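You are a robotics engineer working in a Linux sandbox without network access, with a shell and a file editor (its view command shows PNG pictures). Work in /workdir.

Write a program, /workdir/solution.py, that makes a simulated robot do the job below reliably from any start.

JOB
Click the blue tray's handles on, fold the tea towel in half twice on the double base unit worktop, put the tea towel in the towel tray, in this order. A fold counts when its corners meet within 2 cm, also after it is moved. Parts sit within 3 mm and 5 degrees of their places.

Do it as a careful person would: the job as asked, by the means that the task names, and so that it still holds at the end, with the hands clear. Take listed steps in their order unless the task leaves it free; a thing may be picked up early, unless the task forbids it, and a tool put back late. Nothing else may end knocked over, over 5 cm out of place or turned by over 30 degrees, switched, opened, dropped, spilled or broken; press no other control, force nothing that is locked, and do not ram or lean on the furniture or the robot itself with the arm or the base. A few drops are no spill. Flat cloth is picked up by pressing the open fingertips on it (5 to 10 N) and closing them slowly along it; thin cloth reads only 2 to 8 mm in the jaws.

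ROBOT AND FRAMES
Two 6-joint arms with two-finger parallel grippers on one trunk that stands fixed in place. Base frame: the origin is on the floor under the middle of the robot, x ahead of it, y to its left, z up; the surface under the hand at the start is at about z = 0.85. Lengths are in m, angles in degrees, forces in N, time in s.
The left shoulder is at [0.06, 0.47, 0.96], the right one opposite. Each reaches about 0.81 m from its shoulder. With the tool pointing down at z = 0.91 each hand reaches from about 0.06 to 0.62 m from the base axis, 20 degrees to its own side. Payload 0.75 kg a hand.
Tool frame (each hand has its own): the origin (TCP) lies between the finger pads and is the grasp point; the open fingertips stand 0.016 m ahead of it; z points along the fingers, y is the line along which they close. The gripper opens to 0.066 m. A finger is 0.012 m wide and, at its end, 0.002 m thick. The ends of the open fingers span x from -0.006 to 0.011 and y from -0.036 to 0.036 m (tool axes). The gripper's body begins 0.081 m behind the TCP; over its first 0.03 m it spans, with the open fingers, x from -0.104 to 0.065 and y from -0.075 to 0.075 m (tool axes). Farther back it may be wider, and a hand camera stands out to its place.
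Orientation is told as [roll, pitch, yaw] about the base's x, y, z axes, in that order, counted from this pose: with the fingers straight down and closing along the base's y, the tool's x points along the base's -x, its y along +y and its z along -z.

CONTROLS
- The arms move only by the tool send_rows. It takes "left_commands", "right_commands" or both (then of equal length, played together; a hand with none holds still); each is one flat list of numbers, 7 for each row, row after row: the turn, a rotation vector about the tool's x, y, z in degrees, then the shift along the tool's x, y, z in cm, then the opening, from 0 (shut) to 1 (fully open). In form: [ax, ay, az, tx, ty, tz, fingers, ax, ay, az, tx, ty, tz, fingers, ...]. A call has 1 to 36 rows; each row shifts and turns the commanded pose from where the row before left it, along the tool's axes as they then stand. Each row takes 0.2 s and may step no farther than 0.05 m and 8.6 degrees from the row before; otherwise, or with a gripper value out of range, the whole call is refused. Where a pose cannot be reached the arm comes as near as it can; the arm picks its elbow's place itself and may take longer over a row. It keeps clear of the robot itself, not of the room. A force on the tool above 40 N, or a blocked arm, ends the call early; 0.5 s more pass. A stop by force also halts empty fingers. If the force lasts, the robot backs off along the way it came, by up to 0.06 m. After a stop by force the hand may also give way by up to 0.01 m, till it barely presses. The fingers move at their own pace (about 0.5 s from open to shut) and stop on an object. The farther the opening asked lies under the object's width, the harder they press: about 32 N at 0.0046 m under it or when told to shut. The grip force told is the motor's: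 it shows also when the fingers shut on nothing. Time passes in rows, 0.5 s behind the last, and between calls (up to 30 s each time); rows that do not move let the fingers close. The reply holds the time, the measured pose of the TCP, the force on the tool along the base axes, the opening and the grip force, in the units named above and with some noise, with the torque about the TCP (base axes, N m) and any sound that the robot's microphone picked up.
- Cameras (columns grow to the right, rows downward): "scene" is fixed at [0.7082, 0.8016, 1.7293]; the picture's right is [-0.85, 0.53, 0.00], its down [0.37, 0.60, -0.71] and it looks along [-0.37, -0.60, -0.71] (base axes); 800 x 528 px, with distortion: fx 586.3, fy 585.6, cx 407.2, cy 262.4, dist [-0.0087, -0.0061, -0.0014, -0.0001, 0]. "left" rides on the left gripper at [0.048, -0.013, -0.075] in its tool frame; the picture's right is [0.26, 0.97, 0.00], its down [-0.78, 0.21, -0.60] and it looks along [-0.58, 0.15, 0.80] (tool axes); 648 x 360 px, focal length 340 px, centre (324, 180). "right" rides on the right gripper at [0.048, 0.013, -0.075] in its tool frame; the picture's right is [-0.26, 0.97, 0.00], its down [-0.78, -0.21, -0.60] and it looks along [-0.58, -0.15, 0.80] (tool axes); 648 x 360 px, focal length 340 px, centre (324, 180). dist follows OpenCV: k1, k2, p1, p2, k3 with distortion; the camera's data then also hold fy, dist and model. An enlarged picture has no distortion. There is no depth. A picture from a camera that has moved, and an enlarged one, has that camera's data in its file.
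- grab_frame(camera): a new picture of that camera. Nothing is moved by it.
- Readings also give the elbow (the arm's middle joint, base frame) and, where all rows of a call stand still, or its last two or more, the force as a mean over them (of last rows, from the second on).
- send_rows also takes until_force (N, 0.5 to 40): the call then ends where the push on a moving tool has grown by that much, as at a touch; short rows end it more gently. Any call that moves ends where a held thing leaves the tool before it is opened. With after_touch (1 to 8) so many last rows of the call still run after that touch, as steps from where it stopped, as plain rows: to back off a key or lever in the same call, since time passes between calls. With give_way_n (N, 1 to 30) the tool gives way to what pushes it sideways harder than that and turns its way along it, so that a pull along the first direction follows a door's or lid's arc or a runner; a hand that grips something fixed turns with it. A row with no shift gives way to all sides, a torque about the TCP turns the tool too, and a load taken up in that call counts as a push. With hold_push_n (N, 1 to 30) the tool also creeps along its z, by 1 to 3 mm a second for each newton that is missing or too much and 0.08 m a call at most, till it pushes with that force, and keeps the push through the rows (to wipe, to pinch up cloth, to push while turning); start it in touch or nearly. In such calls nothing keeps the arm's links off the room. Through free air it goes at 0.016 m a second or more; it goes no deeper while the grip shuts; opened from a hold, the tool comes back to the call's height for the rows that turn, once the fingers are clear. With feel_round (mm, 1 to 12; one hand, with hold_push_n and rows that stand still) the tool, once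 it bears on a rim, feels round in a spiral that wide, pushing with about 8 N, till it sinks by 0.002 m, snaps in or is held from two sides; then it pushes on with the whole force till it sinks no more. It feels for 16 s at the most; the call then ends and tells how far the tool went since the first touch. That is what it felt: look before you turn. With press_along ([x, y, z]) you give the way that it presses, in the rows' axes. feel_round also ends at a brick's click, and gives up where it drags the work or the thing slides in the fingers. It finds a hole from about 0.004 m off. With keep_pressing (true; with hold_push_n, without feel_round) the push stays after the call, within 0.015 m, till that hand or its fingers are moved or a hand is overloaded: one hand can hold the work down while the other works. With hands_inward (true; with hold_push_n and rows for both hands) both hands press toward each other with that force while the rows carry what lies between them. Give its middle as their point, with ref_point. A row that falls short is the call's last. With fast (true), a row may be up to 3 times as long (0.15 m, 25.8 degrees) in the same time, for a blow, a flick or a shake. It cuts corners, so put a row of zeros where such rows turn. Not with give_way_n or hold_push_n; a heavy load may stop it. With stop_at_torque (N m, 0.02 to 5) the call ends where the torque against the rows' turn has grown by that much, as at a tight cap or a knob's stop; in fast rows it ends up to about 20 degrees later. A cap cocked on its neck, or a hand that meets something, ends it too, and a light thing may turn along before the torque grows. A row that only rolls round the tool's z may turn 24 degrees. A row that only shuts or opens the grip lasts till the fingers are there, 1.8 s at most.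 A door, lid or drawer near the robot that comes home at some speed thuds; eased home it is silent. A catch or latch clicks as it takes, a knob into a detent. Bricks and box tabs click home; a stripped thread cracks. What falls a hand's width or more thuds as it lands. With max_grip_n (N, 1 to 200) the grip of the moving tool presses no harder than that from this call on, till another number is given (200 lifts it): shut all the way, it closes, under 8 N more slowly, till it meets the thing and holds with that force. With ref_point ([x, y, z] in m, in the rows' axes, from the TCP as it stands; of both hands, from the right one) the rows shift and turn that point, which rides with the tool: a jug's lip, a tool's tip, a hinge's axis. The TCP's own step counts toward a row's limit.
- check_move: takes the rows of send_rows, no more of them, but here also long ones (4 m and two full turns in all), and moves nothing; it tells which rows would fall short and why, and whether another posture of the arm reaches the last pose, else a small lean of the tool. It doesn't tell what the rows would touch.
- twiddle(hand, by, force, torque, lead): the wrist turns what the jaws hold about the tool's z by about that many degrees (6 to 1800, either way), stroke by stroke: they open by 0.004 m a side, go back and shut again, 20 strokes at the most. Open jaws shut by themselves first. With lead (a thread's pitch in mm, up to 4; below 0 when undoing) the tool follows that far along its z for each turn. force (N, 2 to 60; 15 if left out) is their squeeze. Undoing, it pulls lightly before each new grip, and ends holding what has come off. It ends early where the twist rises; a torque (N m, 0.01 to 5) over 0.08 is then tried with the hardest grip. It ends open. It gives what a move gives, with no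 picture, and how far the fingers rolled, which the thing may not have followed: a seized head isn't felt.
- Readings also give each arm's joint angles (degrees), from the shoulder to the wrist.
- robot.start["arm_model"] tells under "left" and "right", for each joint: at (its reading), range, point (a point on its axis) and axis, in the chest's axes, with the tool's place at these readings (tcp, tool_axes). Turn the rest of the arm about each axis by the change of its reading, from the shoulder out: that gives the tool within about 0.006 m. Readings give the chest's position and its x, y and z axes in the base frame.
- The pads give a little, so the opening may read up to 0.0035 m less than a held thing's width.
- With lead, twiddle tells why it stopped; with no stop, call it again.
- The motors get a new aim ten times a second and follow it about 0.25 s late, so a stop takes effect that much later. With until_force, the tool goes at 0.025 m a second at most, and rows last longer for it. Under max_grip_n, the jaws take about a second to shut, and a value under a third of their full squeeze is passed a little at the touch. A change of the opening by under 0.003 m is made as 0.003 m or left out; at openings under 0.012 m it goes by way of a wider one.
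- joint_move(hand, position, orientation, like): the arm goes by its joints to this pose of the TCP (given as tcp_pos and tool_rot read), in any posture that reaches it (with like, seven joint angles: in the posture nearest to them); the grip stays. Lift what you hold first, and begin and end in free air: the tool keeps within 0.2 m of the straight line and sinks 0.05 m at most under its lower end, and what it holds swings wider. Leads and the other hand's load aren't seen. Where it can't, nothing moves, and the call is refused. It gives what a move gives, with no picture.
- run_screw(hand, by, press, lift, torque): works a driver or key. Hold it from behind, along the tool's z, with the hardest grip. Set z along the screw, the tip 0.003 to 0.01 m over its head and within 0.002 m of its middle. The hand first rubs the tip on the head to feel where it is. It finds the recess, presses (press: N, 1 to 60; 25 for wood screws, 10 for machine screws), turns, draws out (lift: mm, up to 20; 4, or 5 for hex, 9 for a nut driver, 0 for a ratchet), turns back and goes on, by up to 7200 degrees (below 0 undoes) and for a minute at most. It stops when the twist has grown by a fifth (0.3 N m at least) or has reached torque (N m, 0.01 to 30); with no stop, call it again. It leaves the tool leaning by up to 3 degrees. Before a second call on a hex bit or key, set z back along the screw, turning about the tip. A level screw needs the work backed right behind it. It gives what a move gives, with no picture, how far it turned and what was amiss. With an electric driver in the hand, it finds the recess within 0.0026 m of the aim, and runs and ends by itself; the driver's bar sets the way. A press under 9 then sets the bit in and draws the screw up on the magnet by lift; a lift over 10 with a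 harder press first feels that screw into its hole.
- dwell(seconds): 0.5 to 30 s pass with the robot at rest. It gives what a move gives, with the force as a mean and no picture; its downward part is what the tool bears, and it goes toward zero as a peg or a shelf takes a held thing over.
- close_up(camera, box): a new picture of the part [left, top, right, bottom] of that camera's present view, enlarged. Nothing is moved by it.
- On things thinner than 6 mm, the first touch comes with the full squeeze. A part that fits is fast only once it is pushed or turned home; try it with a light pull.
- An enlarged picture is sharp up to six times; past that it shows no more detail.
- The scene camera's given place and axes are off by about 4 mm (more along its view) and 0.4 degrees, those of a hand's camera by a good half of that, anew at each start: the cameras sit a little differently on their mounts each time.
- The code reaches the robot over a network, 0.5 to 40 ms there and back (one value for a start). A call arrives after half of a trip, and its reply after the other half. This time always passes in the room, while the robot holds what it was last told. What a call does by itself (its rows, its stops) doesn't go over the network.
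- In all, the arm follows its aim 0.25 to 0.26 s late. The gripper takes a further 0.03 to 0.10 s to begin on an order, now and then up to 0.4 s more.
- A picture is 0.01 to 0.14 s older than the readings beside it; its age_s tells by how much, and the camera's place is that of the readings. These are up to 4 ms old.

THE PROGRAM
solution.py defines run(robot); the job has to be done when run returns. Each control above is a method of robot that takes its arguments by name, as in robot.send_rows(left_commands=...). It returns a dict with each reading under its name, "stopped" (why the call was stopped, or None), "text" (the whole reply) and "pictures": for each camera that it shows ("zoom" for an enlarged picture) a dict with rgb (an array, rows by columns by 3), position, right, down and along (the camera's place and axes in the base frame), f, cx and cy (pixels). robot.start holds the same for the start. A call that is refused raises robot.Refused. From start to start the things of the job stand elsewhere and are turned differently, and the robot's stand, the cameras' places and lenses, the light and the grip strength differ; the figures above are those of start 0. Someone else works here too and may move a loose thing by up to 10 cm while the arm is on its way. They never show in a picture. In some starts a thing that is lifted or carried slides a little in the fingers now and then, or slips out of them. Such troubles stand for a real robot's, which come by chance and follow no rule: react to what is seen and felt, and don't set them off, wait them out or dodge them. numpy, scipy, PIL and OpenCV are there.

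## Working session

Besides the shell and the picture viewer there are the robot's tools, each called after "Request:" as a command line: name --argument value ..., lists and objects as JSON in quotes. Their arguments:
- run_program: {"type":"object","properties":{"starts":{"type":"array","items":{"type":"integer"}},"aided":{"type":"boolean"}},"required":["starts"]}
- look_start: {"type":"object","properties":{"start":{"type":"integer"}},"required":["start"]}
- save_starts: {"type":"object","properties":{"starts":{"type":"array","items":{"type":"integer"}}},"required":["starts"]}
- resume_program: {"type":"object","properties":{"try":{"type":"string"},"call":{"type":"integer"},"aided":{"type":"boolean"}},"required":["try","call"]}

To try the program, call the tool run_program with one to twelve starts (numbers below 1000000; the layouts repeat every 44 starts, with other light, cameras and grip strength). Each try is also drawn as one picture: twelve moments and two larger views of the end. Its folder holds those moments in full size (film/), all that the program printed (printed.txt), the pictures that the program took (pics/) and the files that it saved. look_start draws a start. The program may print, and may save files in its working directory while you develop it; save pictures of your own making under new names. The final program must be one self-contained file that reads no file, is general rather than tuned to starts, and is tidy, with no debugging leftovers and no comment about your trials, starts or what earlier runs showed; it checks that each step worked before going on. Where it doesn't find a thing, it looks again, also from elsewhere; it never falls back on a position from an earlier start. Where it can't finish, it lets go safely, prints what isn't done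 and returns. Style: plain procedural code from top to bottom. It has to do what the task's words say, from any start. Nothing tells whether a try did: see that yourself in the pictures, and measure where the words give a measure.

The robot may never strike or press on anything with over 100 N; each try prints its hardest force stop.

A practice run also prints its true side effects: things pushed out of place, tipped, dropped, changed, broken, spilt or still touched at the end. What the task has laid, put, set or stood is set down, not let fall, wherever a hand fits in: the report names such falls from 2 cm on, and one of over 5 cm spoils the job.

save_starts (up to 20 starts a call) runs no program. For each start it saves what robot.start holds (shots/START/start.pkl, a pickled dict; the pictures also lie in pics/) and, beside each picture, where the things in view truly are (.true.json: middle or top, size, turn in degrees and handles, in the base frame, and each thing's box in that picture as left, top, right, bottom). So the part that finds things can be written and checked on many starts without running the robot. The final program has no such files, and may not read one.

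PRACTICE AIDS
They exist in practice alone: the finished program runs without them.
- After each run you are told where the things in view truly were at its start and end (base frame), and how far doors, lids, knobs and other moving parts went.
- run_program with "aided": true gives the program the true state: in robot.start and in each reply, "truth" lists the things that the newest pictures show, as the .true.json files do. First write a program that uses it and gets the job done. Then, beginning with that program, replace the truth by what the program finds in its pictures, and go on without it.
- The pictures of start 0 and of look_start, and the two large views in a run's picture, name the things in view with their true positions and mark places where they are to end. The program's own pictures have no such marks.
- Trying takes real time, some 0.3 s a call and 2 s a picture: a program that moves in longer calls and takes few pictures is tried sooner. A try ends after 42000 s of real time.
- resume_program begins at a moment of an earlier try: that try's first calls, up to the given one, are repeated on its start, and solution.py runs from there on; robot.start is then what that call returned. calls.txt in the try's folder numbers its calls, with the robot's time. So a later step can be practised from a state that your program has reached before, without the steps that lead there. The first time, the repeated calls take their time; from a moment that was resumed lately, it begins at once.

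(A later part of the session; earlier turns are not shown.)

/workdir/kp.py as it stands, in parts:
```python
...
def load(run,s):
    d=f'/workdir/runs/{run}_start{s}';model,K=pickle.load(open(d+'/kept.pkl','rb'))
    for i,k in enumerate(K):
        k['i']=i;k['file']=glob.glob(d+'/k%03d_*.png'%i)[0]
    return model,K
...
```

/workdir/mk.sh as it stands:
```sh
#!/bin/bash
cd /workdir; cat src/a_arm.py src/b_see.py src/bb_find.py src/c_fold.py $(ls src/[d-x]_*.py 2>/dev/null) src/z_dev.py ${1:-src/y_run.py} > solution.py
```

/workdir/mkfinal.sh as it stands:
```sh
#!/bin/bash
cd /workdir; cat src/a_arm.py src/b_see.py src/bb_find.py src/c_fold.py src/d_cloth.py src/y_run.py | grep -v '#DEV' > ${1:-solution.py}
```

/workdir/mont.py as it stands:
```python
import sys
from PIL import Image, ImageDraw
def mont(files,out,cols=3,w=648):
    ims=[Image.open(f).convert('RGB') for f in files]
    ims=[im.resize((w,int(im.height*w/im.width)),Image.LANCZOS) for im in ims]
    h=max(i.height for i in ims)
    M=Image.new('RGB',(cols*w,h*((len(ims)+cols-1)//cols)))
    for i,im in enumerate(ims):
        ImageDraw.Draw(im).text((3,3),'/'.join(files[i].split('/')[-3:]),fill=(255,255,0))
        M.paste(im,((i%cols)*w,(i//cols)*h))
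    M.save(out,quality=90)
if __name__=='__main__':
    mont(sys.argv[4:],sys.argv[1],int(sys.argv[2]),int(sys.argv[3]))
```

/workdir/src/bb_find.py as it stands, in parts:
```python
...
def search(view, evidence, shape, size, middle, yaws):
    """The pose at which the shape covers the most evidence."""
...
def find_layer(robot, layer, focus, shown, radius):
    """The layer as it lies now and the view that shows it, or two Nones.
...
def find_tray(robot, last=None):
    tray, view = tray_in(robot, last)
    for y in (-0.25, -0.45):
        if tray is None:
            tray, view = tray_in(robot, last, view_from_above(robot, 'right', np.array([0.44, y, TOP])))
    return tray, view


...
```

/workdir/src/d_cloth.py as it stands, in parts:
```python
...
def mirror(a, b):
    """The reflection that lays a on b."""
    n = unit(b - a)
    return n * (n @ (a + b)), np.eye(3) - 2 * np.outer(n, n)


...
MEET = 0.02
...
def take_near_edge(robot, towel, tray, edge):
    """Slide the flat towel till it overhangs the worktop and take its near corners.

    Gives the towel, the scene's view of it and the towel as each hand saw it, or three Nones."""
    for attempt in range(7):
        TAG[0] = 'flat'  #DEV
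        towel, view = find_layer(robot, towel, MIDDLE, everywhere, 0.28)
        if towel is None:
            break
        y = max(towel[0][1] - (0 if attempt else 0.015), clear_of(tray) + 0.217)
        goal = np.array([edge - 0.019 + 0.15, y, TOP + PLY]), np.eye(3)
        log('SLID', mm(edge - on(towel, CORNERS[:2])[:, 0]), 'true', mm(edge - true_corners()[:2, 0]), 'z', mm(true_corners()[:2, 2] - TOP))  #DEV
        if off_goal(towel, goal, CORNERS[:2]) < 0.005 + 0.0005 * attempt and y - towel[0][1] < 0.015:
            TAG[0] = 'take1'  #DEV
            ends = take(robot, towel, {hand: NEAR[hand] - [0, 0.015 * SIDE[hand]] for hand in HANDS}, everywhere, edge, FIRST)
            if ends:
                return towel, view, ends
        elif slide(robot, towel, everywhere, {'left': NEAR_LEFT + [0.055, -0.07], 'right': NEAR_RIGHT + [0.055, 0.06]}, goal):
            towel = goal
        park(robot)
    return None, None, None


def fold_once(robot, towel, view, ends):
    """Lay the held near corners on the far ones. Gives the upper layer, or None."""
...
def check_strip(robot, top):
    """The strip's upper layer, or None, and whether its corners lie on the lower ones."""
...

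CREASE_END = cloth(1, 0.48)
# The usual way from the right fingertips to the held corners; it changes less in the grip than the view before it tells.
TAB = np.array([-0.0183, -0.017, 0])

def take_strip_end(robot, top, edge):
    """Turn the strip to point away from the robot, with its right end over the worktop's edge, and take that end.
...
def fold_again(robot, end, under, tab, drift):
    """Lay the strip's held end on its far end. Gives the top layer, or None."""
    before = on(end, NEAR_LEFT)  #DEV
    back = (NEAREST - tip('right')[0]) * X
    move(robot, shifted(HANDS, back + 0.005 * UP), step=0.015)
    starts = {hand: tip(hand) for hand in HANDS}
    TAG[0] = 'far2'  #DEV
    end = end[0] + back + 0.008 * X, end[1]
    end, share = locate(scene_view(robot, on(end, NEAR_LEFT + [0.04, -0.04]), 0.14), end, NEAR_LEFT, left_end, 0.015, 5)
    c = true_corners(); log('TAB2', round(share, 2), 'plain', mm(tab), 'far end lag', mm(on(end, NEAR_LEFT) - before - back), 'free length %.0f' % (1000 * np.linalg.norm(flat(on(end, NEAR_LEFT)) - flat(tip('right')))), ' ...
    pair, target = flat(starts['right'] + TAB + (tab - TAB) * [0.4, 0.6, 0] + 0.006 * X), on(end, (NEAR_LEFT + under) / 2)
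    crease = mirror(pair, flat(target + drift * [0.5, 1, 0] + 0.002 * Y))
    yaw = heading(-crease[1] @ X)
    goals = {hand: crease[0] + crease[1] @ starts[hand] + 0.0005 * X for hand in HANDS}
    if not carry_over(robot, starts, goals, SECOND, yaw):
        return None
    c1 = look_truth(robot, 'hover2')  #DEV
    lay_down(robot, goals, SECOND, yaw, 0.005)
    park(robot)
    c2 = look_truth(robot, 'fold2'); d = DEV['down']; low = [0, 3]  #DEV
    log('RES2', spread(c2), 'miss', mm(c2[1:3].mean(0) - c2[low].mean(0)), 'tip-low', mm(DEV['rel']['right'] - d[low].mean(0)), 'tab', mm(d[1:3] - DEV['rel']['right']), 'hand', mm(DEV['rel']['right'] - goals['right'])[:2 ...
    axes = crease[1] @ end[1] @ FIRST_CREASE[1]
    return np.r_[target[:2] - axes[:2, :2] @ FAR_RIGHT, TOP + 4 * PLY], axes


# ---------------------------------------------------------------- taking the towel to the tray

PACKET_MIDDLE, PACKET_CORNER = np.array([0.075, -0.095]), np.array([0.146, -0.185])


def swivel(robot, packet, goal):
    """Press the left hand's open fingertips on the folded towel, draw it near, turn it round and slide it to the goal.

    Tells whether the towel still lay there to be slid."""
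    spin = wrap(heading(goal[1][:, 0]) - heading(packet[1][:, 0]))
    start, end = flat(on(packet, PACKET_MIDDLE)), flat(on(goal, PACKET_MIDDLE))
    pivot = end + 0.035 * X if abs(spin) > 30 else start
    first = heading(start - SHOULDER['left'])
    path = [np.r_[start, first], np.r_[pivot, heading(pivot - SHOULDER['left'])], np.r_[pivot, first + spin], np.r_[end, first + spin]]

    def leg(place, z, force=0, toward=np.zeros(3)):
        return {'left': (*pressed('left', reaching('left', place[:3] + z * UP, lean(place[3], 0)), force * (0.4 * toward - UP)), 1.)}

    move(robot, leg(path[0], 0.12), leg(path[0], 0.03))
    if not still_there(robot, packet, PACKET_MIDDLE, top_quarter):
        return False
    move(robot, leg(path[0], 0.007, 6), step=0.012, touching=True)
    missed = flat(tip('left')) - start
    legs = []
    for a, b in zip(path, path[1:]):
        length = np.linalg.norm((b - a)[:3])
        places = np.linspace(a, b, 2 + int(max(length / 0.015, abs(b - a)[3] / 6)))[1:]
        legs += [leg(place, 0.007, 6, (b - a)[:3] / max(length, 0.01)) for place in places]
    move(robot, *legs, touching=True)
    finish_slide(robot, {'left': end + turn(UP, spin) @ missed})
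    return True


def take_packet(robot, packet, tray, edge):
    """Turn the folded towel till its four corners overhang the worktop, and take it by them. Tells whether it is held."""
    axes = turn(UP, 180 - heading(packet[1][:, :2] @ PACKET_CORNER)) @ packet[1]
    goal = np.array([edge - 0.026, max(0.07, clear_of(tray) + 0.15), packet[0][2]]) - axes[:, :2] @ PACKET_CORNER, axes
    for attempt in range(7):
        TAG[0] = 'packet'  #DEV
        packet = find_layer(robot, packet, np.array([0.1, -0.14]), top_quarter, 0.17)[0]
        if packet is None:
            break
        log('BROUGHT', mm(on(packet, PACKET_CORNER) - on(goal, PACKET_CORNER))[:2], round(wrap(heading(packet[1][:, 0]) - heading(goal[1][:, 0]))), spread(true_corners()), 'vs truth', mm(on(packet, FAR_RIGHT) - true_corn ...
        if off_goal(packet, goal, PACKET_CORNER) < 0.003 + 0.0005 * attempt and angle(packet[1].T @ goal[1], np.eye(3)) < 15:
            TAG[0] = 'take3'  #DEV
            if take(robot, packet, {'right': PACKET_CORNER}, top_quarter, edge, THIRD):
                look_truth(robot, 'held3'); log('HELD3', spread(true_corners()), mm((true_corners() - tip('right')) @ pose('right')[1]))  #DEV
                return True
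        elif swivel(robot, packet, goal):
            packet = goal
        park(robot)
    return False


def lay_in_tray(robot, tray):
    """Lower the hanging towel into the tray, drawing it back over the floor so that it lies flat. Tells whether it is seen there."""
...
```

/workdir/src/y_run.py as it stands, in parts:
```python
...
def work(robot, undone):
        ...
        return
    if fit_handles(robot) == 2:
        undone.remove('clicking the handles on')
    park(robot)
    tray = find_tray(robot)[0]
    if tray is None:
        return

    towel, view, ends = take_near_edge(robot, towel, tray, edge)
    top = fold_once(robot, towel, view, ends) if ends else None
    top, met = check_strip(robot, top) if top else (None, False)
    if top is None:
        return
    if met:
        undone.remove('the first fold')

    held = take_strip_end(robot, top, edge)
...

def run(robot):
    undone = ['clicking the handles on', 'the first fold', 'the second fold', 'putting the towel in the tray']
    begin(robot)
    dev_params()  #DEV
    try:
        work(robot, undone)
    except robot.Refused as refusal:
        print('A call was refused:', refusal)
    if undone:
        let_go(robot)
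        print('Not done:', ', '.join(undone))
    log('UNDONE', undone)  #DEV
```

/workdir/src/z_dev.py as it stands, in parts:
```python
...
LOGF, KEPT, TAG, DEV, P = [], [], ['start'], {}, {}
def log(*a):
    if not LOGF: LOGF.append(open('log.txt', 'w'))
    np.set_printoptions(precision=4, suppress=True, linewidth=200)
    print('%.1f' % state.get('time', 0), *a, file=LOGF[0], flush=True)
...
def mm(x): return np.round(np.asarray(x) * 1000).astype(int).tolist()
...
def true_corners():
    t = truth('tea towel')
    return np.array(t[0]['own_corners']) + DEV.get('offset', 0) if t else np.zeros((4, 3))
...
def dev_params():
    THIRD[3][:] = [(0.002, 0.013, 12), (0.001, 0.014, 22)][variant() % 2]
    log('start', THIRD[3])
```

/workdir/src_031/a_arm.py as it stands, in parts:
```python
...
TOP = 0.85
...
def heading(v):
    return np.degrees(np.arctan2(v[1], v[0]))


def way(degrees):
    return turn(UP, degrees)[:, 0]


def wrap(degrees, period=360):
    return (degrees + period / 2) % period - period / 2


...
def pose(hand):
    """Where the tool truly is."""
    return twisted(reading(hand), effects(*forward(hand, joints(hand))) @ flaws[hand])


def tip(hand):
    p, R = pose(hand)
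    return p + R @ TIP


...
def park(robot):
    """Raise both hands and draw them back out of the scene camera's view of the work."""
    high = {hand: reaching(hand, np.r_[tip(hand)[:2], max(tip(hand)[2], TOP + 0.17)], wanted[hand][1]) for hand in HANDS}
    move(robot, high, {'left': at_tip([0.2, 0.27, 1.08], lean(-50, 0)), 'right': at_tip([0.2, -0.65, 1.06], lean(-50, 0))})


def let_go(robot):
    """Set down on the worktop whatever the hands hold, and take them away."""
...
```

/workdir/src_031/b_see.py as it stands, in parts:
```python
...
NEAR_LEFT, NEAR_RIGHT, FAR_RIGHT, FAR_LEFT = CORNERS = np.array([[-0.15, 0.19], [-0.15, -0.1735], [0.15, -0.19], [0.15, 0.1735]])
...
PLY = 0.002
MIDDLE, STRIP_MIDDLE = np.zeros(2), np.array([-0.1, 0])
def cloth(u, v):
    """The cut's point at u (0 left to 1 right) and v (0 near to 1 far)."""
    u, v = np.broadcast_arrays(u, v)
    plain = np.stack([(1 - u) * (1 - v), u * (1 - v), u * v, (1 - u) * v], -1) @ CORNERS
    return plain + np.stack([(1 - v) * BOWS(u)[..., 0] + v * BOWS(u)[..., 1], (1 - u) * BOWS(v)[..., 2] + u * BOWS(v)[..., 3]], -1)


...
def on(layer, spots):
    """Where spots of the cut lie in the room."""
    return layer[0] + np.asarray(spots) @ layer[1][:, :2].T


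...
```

```bash
cd /workdir; grep -n -E "FIRST_CREASE =|FIRST_LEAD =|^CORNERS|CORNERS =" src_0*/*.py | cut -c1-220; cat > st4.py <<'EOF'
import re,glob,sys,json,pickle,numpy as np,collections
np.set_printoptions(linewidth=220,suppress=True,precision=1)
def T(k):
    t=[t for t in k.get('truth') or [] if t['name']=='tea towel']
    return t[0] if t else None
by=collections.defaultdict(list)
for d in sorted(glob.glob('runs/0*')):
    try: K=pickle.load(open(d+'/kept.pkl','rb'))
    except Exception: continue
    K=K[1] if isinstance(K,tuple) else K
    try:
        f=[k for k in K if k['tag']=='fold1' and T(k)];g=[k for k in K if k['tag']=='fold2' and T(k)]
    except Exception: continue
    if not f: continue
    c=np.array(T(f[0])['own_corners'])*1000
    e=c[3]-c[2];b=np.arctan2(e[1],e[0])-np.pi/2;R=np.array([[np.cos(b),np.sin(b)],[-np.sin(b),np.cos(b)]])
    l,r=R@(c[0]-c[3])[:2],R@(c[1]-c[2])[:2]
    a=(l[0]-r[0])/2;y=(l[1]+r[1])/2
    row=[a,(l[0]+r[0])/2,l[1],r[1],y+.825*a,np.nan,np.nan,np.nan]
    if g:
        c=np.array(T(g[0])['own_corners'])*1000;bb,tt=(c[0]-c[3])[:2],(c[2]-c[1])[:2]
        row[5:]=np.linalg.norm(bb),np.linalg.norm(tt),np.linalg.norm(bb+tt)/2
    by[d[5:8]].append(row)
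print('run n  a m yl yr g |b| |t| |b+t|/2')
for r,v in by.items(): print(r,len(v),np.nanmedian(v,0),np.nanstd(v,0))
A=np.array(sum(by.values(),[]));A=A[np.isfinite(A[:,7])&(A[:,7]<25)&(np.abs(A[:,1])<8)]
for lo,hi in((-10,6),(6,8),(8,10),(10,11),(11,12),(12,13),(13,15),(15,30)):
    s=(A[:,0]>=lo)&(A[:,0]<hi)
    if s.any(): print(lo,hi,s.sum(),A[s].mean(0))
EOF
python st4.py 2>&1 | grep -v -i warn
```

```text
src_021/b_see.py:61:NEAR_LEFT, NEAR_RIGHT, FAR_RIGHT, FAR_LEFT = CORNERS = np.array([[-0.15, 0.19], [-0.15, -0.1735], [0.15, -0.19], [0.15, 0.1735]])
src_022/b_see.py:61:NEAR_LEFT, NEAR_RIGHT, FAR_RIGHT, FAR_LEFT = CORNERS = np.array([[-0.15, 0.19], [-0.15, -0.1735], [0.15, -0.19], [0.15, 0.1735]])
src_022/c_fold.py:230:FIRST_CREASE = mirror(-way(CREASE_SLANT), way(CREASE_SLANT))
src_024/b_see.py:61:NEAR_LEFT, NEAR_RIGHT, FAR_RIGHT, FAR_LEFT = CORNERS = np.array([[-0.15, 0.19], [-0.15, -0.1735], [0.15, -0.19], [0.15, 0.1735]])
src_024/c_fold.py:229:FIRST_CREASE = mirror(-way(CREASE_SLANT), way(CREASE_SLANT))
src_025/b_see.py:67:NEAR_LEFT, NEAR_RIGHT, FAR_RIGHT, FAR_LEFT = CORNERS = np.array([[-0.15, 0.19], [-0.15, -0.1735], [0.15, -0.19], [0.15, 0.1735]])
src_025/d_cloth.py:134:FIRST_CREASE = mirror(-way(-1.9), way(-1.9))
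src_028/b_see.py:67:NEAR_LEFT, NEAR_RIGHT, FAR_RIGHT, FAR_LEFT = CORNERS = np.array([[-0.15, 0.19], [-0.15, -0.1735], [0.15, -0.19], [0.15, 0.1735]])
src_028/d_cloth.py:133:FIRST_CREASE = mirror(-way(-1.9), way(-1.9))
src_031/b_see.py:67:NEAR_LEFT, NEAR_RIGHT, FAR_RIGHT, FAR_LEFT = CORNERS = np.array([[-0.15, 0.19], [-0.15, -0.1735], [0.15, -0.19], [0.15, 0.1735]])
src_031/d_cloth.py:133:FIRST_CREASE = mirror(-way(-1.9), way(-1.9))
src_031/d_cloth.py:135:FIRST_LEAD = {'left': np.array([-0.0062, -0.0005, 0]), 'right': np.array([-0.0031, -0.0022, 0])}
run n  a m yl yr g |b| |t| |b+t|/2
019 8 [12.7 -9.4  4.2  7.9 16.6  8.9 23.4 13.3] [ 8.9  8.4  8.1  6.9  0.4  7.4 15.7  7.6]
020 8 [14.5  1.6  4.1  7.1 15.9 18.6 15.8 14.9] [5.4 6.5 5.5 3.6 1.1 4.6 3.4 2. ]
021 8 [  5.8 -13.6   8.9  16.5  16.5  15.2  23.1  11.9] [2.3 4.  1.4 1.4 1.3 3.3 3.  4. ]
022 12 [11.5  2.2  7.   9.5 17.1 15.6 13.5 13.1] [ 4.  34.7 32.8 64.  45.4 47.7 64.2 13.6]
024 12 [10.5 -2.2  6.8  9.7 16.6 12.6 14.  12.4] [2.2 2.8 3.9 1.7 1.2 2.5 2.3 0.9]
025 11 [11.  -2.4  6.9  8.2 16.7 12.7 15.  13.8] [ 1.6  6.2  1.3  2.2  1.4  2.8 47.3 22.8]
028 12 [11.7 -2.9  5.9  9.3 17.2 12.5 16.5 13.3] [1.7 1.9 2.5 1.2 0.6 1.8 2.9 0.9]
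030 5 [12.4  2.   3.9  8.1 16.2 15.8 13.  13.6] [0.5 1.5 2.3 0.9 0.8 1.4 1.2 0.5]
031 12 [11.5 -0.2  6.3  9.1 17.  14.1 13.2 13.1] [1.3 1.9 1.6 1.4 0.7 1.5 2.3 1. ]
038 12 [12.2  0.7  5.9  8.1 17.1 14.4 12.  13.3] [1.1 2.3 1.2 1.  0.5 2.1 2.4 0.9]
-10 6 2 [ 4.5 -3.8 10.5 15.1 16.5 14.7 18.5  8.4]
6 8 2 [ 7.5 -0.8 10.4 11.6 17.2 13.7 14.5  8.9]
8 10 10 [ 9.5 -2.4  7.9  9.6 16.6 12.7 13.4 11.9]
10 11 13 [10.6  0.3  7.2  9.3 17.1 14.3 12.9 12.4]
11 12 21 [11.6 -0.7  6.2  9.  17.2 13.4 14.5 13.2]
12 13 19 [12.7  0.3  4.   8.3 16.7 14.4 13.8 13.8]
13 15 11 [14.1  0.8  2.4  7.3 16.5 16.  15.  14.9]
15 30 2 [17.2  3.7 -1.2  7.1 17.1 21.3 15.8 17.9]
```

```bash
cd /workdir; grep -n -B2 -A3 "CREASE_SLANT =" src_02[124]/*.py | cut -c1-230; sed -n 130,136p src_025/d_cloth.py | cut -c1-230; sed -n 130,136p src_028/d_cloth.py | cut -c1-230; python - <<'EOF'
import numpy as np
F=np.load('/tmp/st3.npz')['F'];E=np.load('/tmp/st3.npz')['E']
np.set_printoptions(precision=1,suppress=True,linewidth=200)
print('f b',(F[:,0]-F[:,3]).mean(0),'t',(F[:,2]-F[:,1]).mean(0),'mid',((F[:,1]+F[:,2]-F[:,0])/2).mean(0),((F[:,1]+F[:,2]-F[:,0])/2).std(0))
for s in (slice(0,12),slice(12,24)):
  G=E[s];print('e b',(G[:,0]-G[:,3]).mean(0),'t',(G[:,2]-G[:,1]).mean(0),'mid',((G[:,1]+G[:,2]-G[:,0])/2).mean(0),((G[:,1]+G[:,2]-G[:,0])/2).std(0))
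EOF
```

```text
src_021/c_fold.py-130-
src_021/c_fold.py-131-
src_021/c_fold.py:132:CREASE_SLANT = -1.1
src_021/c_fold.py-133-
src_021/c_fold.py-134-
src_021/c_fold.py-135-def arc(starts, goals, tilts, yaw, s, z, roll):
--
src_022/c_fold.py-156-OVERHANG = 0.019
src_022/c_fold.py-157-NEAREST = 0.212
src_022/c_fold.py:158:CREASE_SLANT = -1.9
src_022/c_fold.py-159-
src_022/c_fold.py-160-
src_022/c_fold.py-161-def slide(robot, layer, spots, goal):
--
src_024/c_fold.py-155-OVERHANG = 0.019
src_024/c_fold.py-156-NEAREST = 0.212
src_024/c_fold.py:157:CREASE_SLANT = -1.9
src_024/c_fold.py-158-
src_024/c_fold.py-159-
src_024/c_fold.py-160-def slide(robot, layer, spots, goal):

# ---------------------------------------------------------------- the first fold

# The reflection of the cut that brings both near corners as close to the far ones as its skew allows.
FIRST_CREASE = mirror(-way(-1.9), way(-1.9))
NEAR, FAR = {'left': NEAR_LEFT, 'right': NEAR_RIGHT}, {'left': FAR_LEFT, 'right': FAR_RIGHT}

# ---------------------------------------------------------------- the first fold

# The reflection of the cut that brings both near corners as close to the far ones as its skew allows.
FIRST_CREASE = mirror(-way(-1.9), way(-1.9))
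NEAR, FAR = {'left': NEAR_LEFT, 'right': NEAR_RIGHT}, {'left': FAR_LEFT, 'right': FAR_RIGHT}


f b [13.6 -4.8  0.4] t [ 9.6 -8.4  3.1] mid [-0.1  0.5  8.6] [2.8 3.3 1.9]
e b [11.9 -3.   1.9] t [ 9.6 -9.   3.3] mid [-4.8  2.2  7. ] [2.8 3.3 1.7]
e b [17.6 -3.9  0.2] t [ 9.8 -8.2  2.2] mid [2.  1.1 6. ] [3.1 3.8 1.2]
```

```bash
cd /workdir; cat > st5.py <<'EOF'
import re,glob,sys,json,numpy as np
np.set_printoptions(linewidth=220,suppress=True,precision=2)
A=r'(\[[-\d, \[\]]*\])'
arr=lambda s:np.array(json.loads(s),float)
R={'left':[],'right':[]};R2=[]
for d in sorted(sum([glob.glob('runs/%s_*'%a) for a in sys.argv[1:]],[])):
    L=open(d+'/log.txt').read()
    s=re.findall(r'SLID (\[.*?\]) true (\[.*?\])',L)[-1];ed=float(re.findall(r'EDGE (\S+)',L)[-1])
    shut=re.findall(r'shut l err (\[.*?\]) F .*? r err (\[.*?\])',L)
    for i,h in enumerate(('left','right')):
        lk=arr(re.findall(r'LOOK take1 %s \S+ vs scene (\[.*?\])'%h,L)[-1])
        t=re.search(r'TAB1 %s ([\d.]+) taut %s true \(tool\) %s'%(h,A,A),L)
        r=re.search(r'RES1 %s miss %s aimed (\[.*?\]) tip-low %s tab %s'%(h,A,A,A),L)
        R[h].append([arr(s[0])[i],arr(s[1])[i],-lk[0],arr(s[0])[i]-lk[0],arr(shut[0][i])[0],ed,-arr(t[2])[0],-arr(t[3])[2],arr(r[4])[2],arr(r[1])[0]])
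    tn=re.findall(r'TURNED off %s true over (\[.*?\])'%A,L)[-1];lk=arr(re.findall(r'LOOK take2 right \S+ vs scene (\[.*?\])',L)[-1]);lkl=arr(re.findall(r'LOOK take2 left \S+ vs scene (\[.*?\])',L)[-1])
    t=re.search(r'TAB2 ([\d.]+) plain %s far end lag %s free length (\d+) true \(tool\) %s'%(A,A,A),L)
    r=re.search(r'RES2 max (\d+) %s miss %s tip-low %s tab %s'%((A,)*4),L)
    off=arr(tn[0])
    R2.append([12-off[0,0],arr(tn[1]).mean(),-lk[0],12-off[0,0]-lk[0],12-off[1,0]-lkl[0],arr(shut[-1][1])[0],-arr(t[2])[0],-arr(t[5])[:,2].mean(),arr(r[5])[:,2].mean(),*arr(r[3])[:2]])
for h in R:
    X=np.array(R[h]);print(h,'scene true look over shut edge taut trz tabz miss');print(X.mean(0));print(X.std(0));print(np.corrcoef(X.T)[6:])
X=np.array(R2);print('2: scene true look over overL shut plain trz dz mx my');print(X.mean(0));print(X.std(0));print(np.corrcoef(X.T)[6:])
EOF
python st5.py 028 031 038
```

```text
left scene true look over shut edge taut trz tabz miss
[18.67 17.86  0.86 19.53  0.78 -0.22 14.81 10.5  13.69 11.03]
[1.87 1.69 0.92 1.99 0.89 1.03 2.05 2.07 1.88 3.25]
[[ 0.76  0.64  0.3   0.85  0.11 -0.31  1.    0.79  0.75  0.16]
 [ 0.77  0.79  0.15  0.8  -0.11 -0.29  0.79  1.    0.68 -0.11]
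 [ 0.59  0.49  0.23  0.66  0.08 -0.39  0.75  0.68  1.   -0.05]
 [-0.02 -0.02  0.09  0.02  0.13  0.03  0.16 -0.11 -0.05  1.  ]]
right scene true look over shut edge taut trz tabz miss
[ 17.06  16.5   -1.14  15.92   2.19  -0.22  13.19  16.94  14.75 -12.67]
[1.67 1.26 1.4  1.86 0.97 1.03 1.94 1.76 2.18 2.82]
[[ 0.41  0.29  0.46  0.71  0.35  0.16  1.    0.7   0.71 -0.1 ]
 [ 0.56  0.63  0.06  0.55  0.27  0.47  0.7   1.    0.78 -0.05]
 [ 0.42  0.3   0.11  0.45  0.3   0.14  0.71  0.78  1.   -0.06]
 [-0.08 -0.1  -0.17 -0.2  -0.2  -0.18 -0.1  -0.05 -0.06  1.  ]]
2: scene true look over overL shut plain trz dz mx my
[11.   15.22  0.19 11.19  8.64  2.75 21.11 16.67 10.65 -0.36 -0.06]
[1.2  2.04 1.88 2.28 2.27 1.21 2.63 2.28 2.7  3.22 3.21]
[[ 0.47  0.78  0.77  0.89  0.02  0.47  1.    0.57  0.61  0.12 -0.1 ]
 [ 0.54  0.52  0.28  0.52  0.09  0.37  0.57  1.    0.6   0.06 -0.37]
 [ 0.53  0.45  0.27  0.5  -0.19  0.56  0.61  0.6   1.    0.19 -0.13]
 [-0.28 -0.03  0.2   0.02  0.13  0.27  0.12  0.06  0.19  1.    0.17]
 [-0.26 -0.17 -0.01 -0.14  0.2  -0.09 -0.1  -0.37 -0.13  0.17  1.  ]]
```

```bash
cd /workdir; python endv.py end 031; python - <<'EOF'
import cv2
im=cv2.imread('/workdir/v/m.png');cv2.imwrite('/workdir/v/m.png',cv2.resize(im,None,fx=0.75,fy=0.75,interpolation=cv2.INTER_AREA))
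EOF
python mont.py v/m2.png 4 400 $(ls runs/038_start727/k*_{hanging,tray3,laid}_z.png | head -4) $(ls runs/038_start780/k*_{hanging,tray3,laid}_z.png | head -4)
```

```text
(no output)
```

View /workdir/v/m.png

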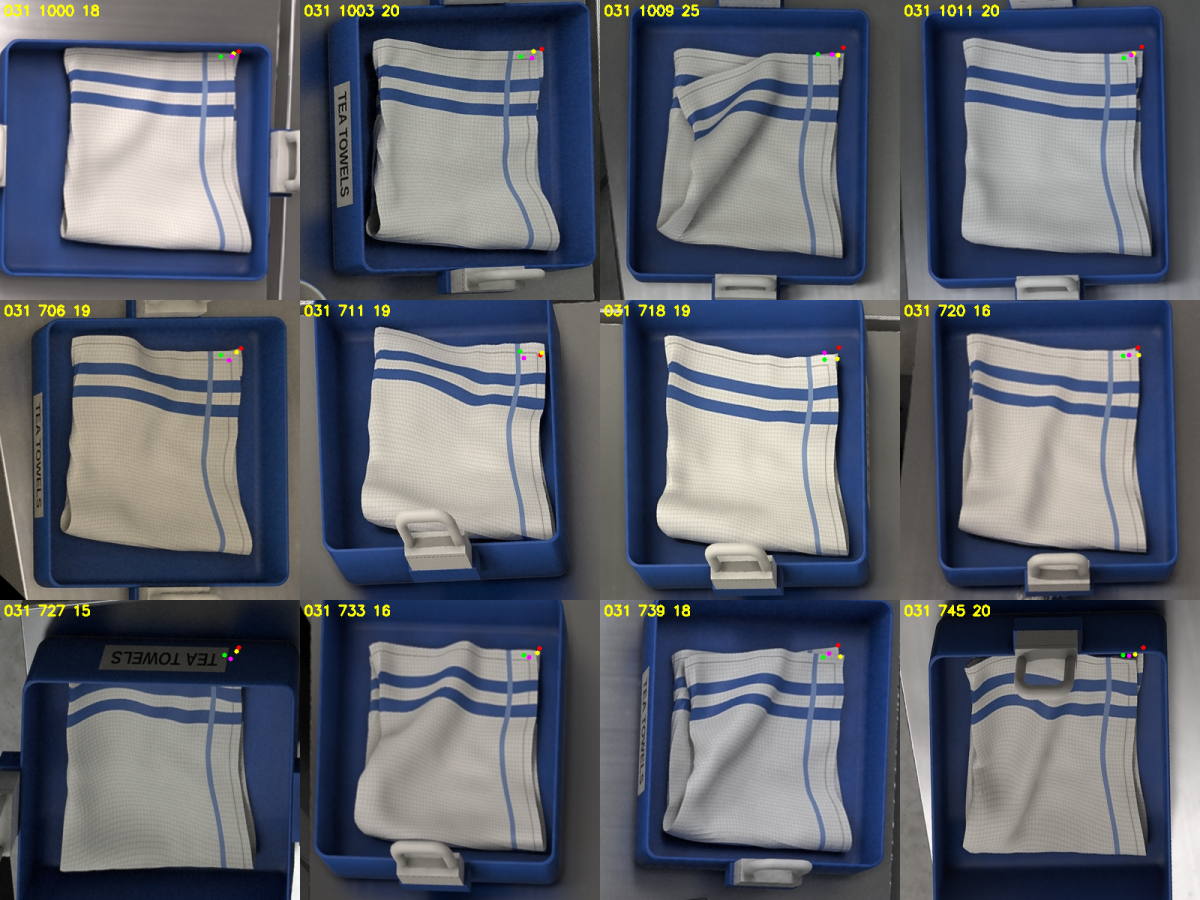

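View /workdir/v/m2.png

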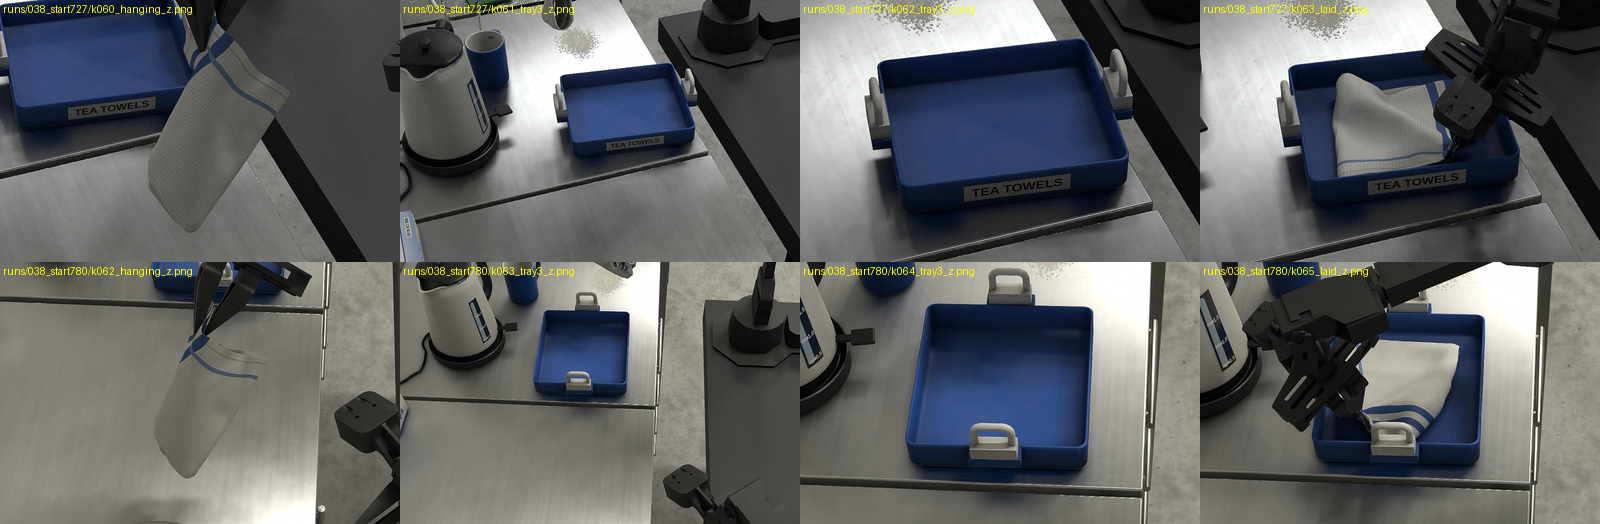

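```bash
cd /workdir; mkdir -p src_038; cp src/*.py src_038/; python - <<'EOF'
import re
def sub(f,a,b):
    s=open(f).read(); assert s.count(a)==1,(f,a,s.count(a)); open(f,'w').write(s.replace(a,b))
d='src/d_cloth.py'
sub(d,"mirror(-way(-1.9), way(-1.9))","mirror(-way(-1.2), way(-1.2))")
sub(d,"{'left': np.array([-0.0062, -0.0005, 0]), 'right': np.array([-0.0031, -0.0022, 0])}","{'left': np.array([-0.007, -0.0005, 0]), 'right': np.array([-0.0039, -0.0022, 0])}")
sub(d,"edge - 0.019 + 0.15","edge - 0.017 + 0.15")
sub(d,'''    return np.r_[target[:2] - axes[:2, :2] @ FAR_RIGHT, TOP + 4 * PLY], axes
''','''    return np.r_[target[:2] - axes[:2, :2] @ PACKET_CORNER, TOP + 4 * PLY], axes


def check_packet(robot, packet):
    """The folded towel's top layer, or None, and whether its corner lies on the lower ones."""
    TAG[0] = 'folded'  #DEV
    seen = find_layer(robot, packet, PACKET_FOCUS, top_quarter, 0.17)[0]
    if seen: log('PACKET', mm(on(seen, FAR_RIGHT) - on(packet, PACKET_CORNER)), round(wrap(heading(seen[1][:, 0]) - heading(packet[1][:, 0])), 1))  #DEV
    return seen, bool(seen) and np.linalg.norm(on(seen, FAR_RIGHT) - on(packet, PACKET_CORNER)) < MEET
''')
sub(d,'''PACKET_MIDDLE, PACKET_CORNER = np.array([0.075, -0.095]), np.array([0.146, -0.185])


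def swivel''','''def swivel''')
sub(d,'''# ---------------------------------------------------------------- taking the towel to the tray

def swivel''','''# ---------------------------------------------------------------- taking the towel to the tray

def swivel''')
sub(d,'''CREASE_END = cloth(1, 0.48)
''','''CREASE_END = cloth(1, 0.48)
PACKET_MIDDLE, PACKET_FOCUS, PACKET_CORNER = np.array([[0.075, -0.095], [0.1, -0.14], [0.146, -0.185]])
''')
sub(d,"find_layer(robot, packet, np.array([0.1, -0.14]), top_quarter, 0.17)","find_layer(robot, packet, PACKET_FOCUS, top_quarter, 0.17)")
y='src/y_run.py'
s=open(y).read()
a=s.index("    towel, view, ends = take_near_edge");b=s.index("def run(robot)")
s=s[:a]+'''    top = None
    for _ in range(2):
        towel, view, ends = take_near_edge(robot, towel, tray, edge)
        top = ends and fold_once(robot, towel, view, ends)
        if top or not ends:
            break
        let_go(robot)
    top, met = check_strip(robot, top) if top else (None, False)
    if top is None:
        return
    if met:
        undone.remove('the first fold')

    packet = None
    for _ in range(2):
        held = take_strip_end(robot, top, edge)
        packet = held and fold_again(robot, *held)
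        if packet or not held:
            break
        let_go(robot)
        top = find_layer(robot, held[0], STRIP_MIDDLE, near_half, 0.24)[0]
        if top is None:
            return
    packet, met = check_packet(robot, packet) if packet else (None, False)
    if packet is None:
        return
    if met:
        undone.remove('the second fold')

    for _ in range(2):
        tray = find_tray(robot, tray)[0] or tray
        packet = take_packet(robot, packet, tray, edge)
        if packet is None:
            return
        if lay_in_tray(robot, tray):
            undone.remove('putting the towel in the tray')
            return
        let_go(robot)


'''+s[b:]
open(y,'w').write(s)
sub(d,'''and take it by them. Tells whether it is held."""''','''and take it by them. Gives where it lay, or None."""''')
sub(d,'''mm((true_corners() - tip('right')) @ pose('right')[1]))  #DEV
                return True
        elif swivel(robot, packet, goal):
            packet = goal
        park(robot)
    return False''','''mm((true_corners() - tip('right')) @ pose('right')[1]))  #DEV
                return packet
        elif swivel(robot, packet, goal):
            packet = goal
        park(robot)
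    return None''')
sub('src/z_dev.py',"[(0.002, 0.013, 12), (0.001, 0.014, 22)]","[(0.0, 0.012, 29), (-0.001, 0.011, 36)]")
EOF
./mk.sh; LIM=0.006 timeout 550 python dry.py 0 7 14 58 2>&1 | cut -c1-500
```

```text
-- 0 calls 107 t 225
    singular left 4 #82 fold_again/carry_over; tray right 2 #104 lay_in_tray
-- 7 calls 111 t 228
    bowl left 1 #67 fold_once/carry_over; bowl left 3 #68 fold_once/lay_down; singular left 4 #82 take_strip_end/take; tray right 2 #108 lay_in_tray
-- 14 calls 107 t 228
    tray right 3 #64 fold_once/lay_down; singular left 0 #82 fold_again/carry_over; tray right 5 #85 fold_again/lay_down; tray right 1 #104 lay_in_tray
-- 58 calls 107 t 228
    tray right 3 #64 fold_once/lay_down; singular left 0 #82 fold_again/carry_over; tray right 5 #85 fold_again/lay_down; tray right 1 #104 lay_in_tray
```

```bash
cd /workdir; sed -i 's/(0 if attempt else 0.015), clear_of(tray) + 0.217)/(0 if attempt else 0.02), clear_of(tray) + 0.215)/' src/d_cloth.py; ./mk.sh; LIM=0.006 timeout 550 python dry.py 7 14 32 13 19 27 2>&1 | cut -c1-300
```

```text
-- 7 calls 111 t 228
    bowl left 6 #67 fold_once/carry_over; singular left 4 #82 take_strip_end/take; tray right 2 #108 lay_in_tray
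-- 14 calls 107 t 228
    tray right 2 #65 fold_once/lay_down; tray right 5 #71 take_strip_end/slide; singular left 0 #82 fold_again/carry_over; tray right 4 #86 fold_again/lay_down; tray right 1 #104 lay_in_tray
-- 32 calls 111 t 228
    singular left 4 #82 take_strip_end/take; tray right 2 #108 lay_in_tray
-- 13 calls 111 t 229
    singular left 4 #82 take_strip_end/take; tray right 2 #109 lay_in_tray
-- 19 calls 111 t 230
    singular left 6 #6 get_bearings/calibrate; singular left 4 #82 take_strip_end/take; singular left 6 #86 fold_again/carry_over; tray right 1 #108 lay_in_tray
-- 27 calls 111 t 228
    singular left 4 #82 take_strip_end/take; tray right 2 #108 lay_in_tray
```

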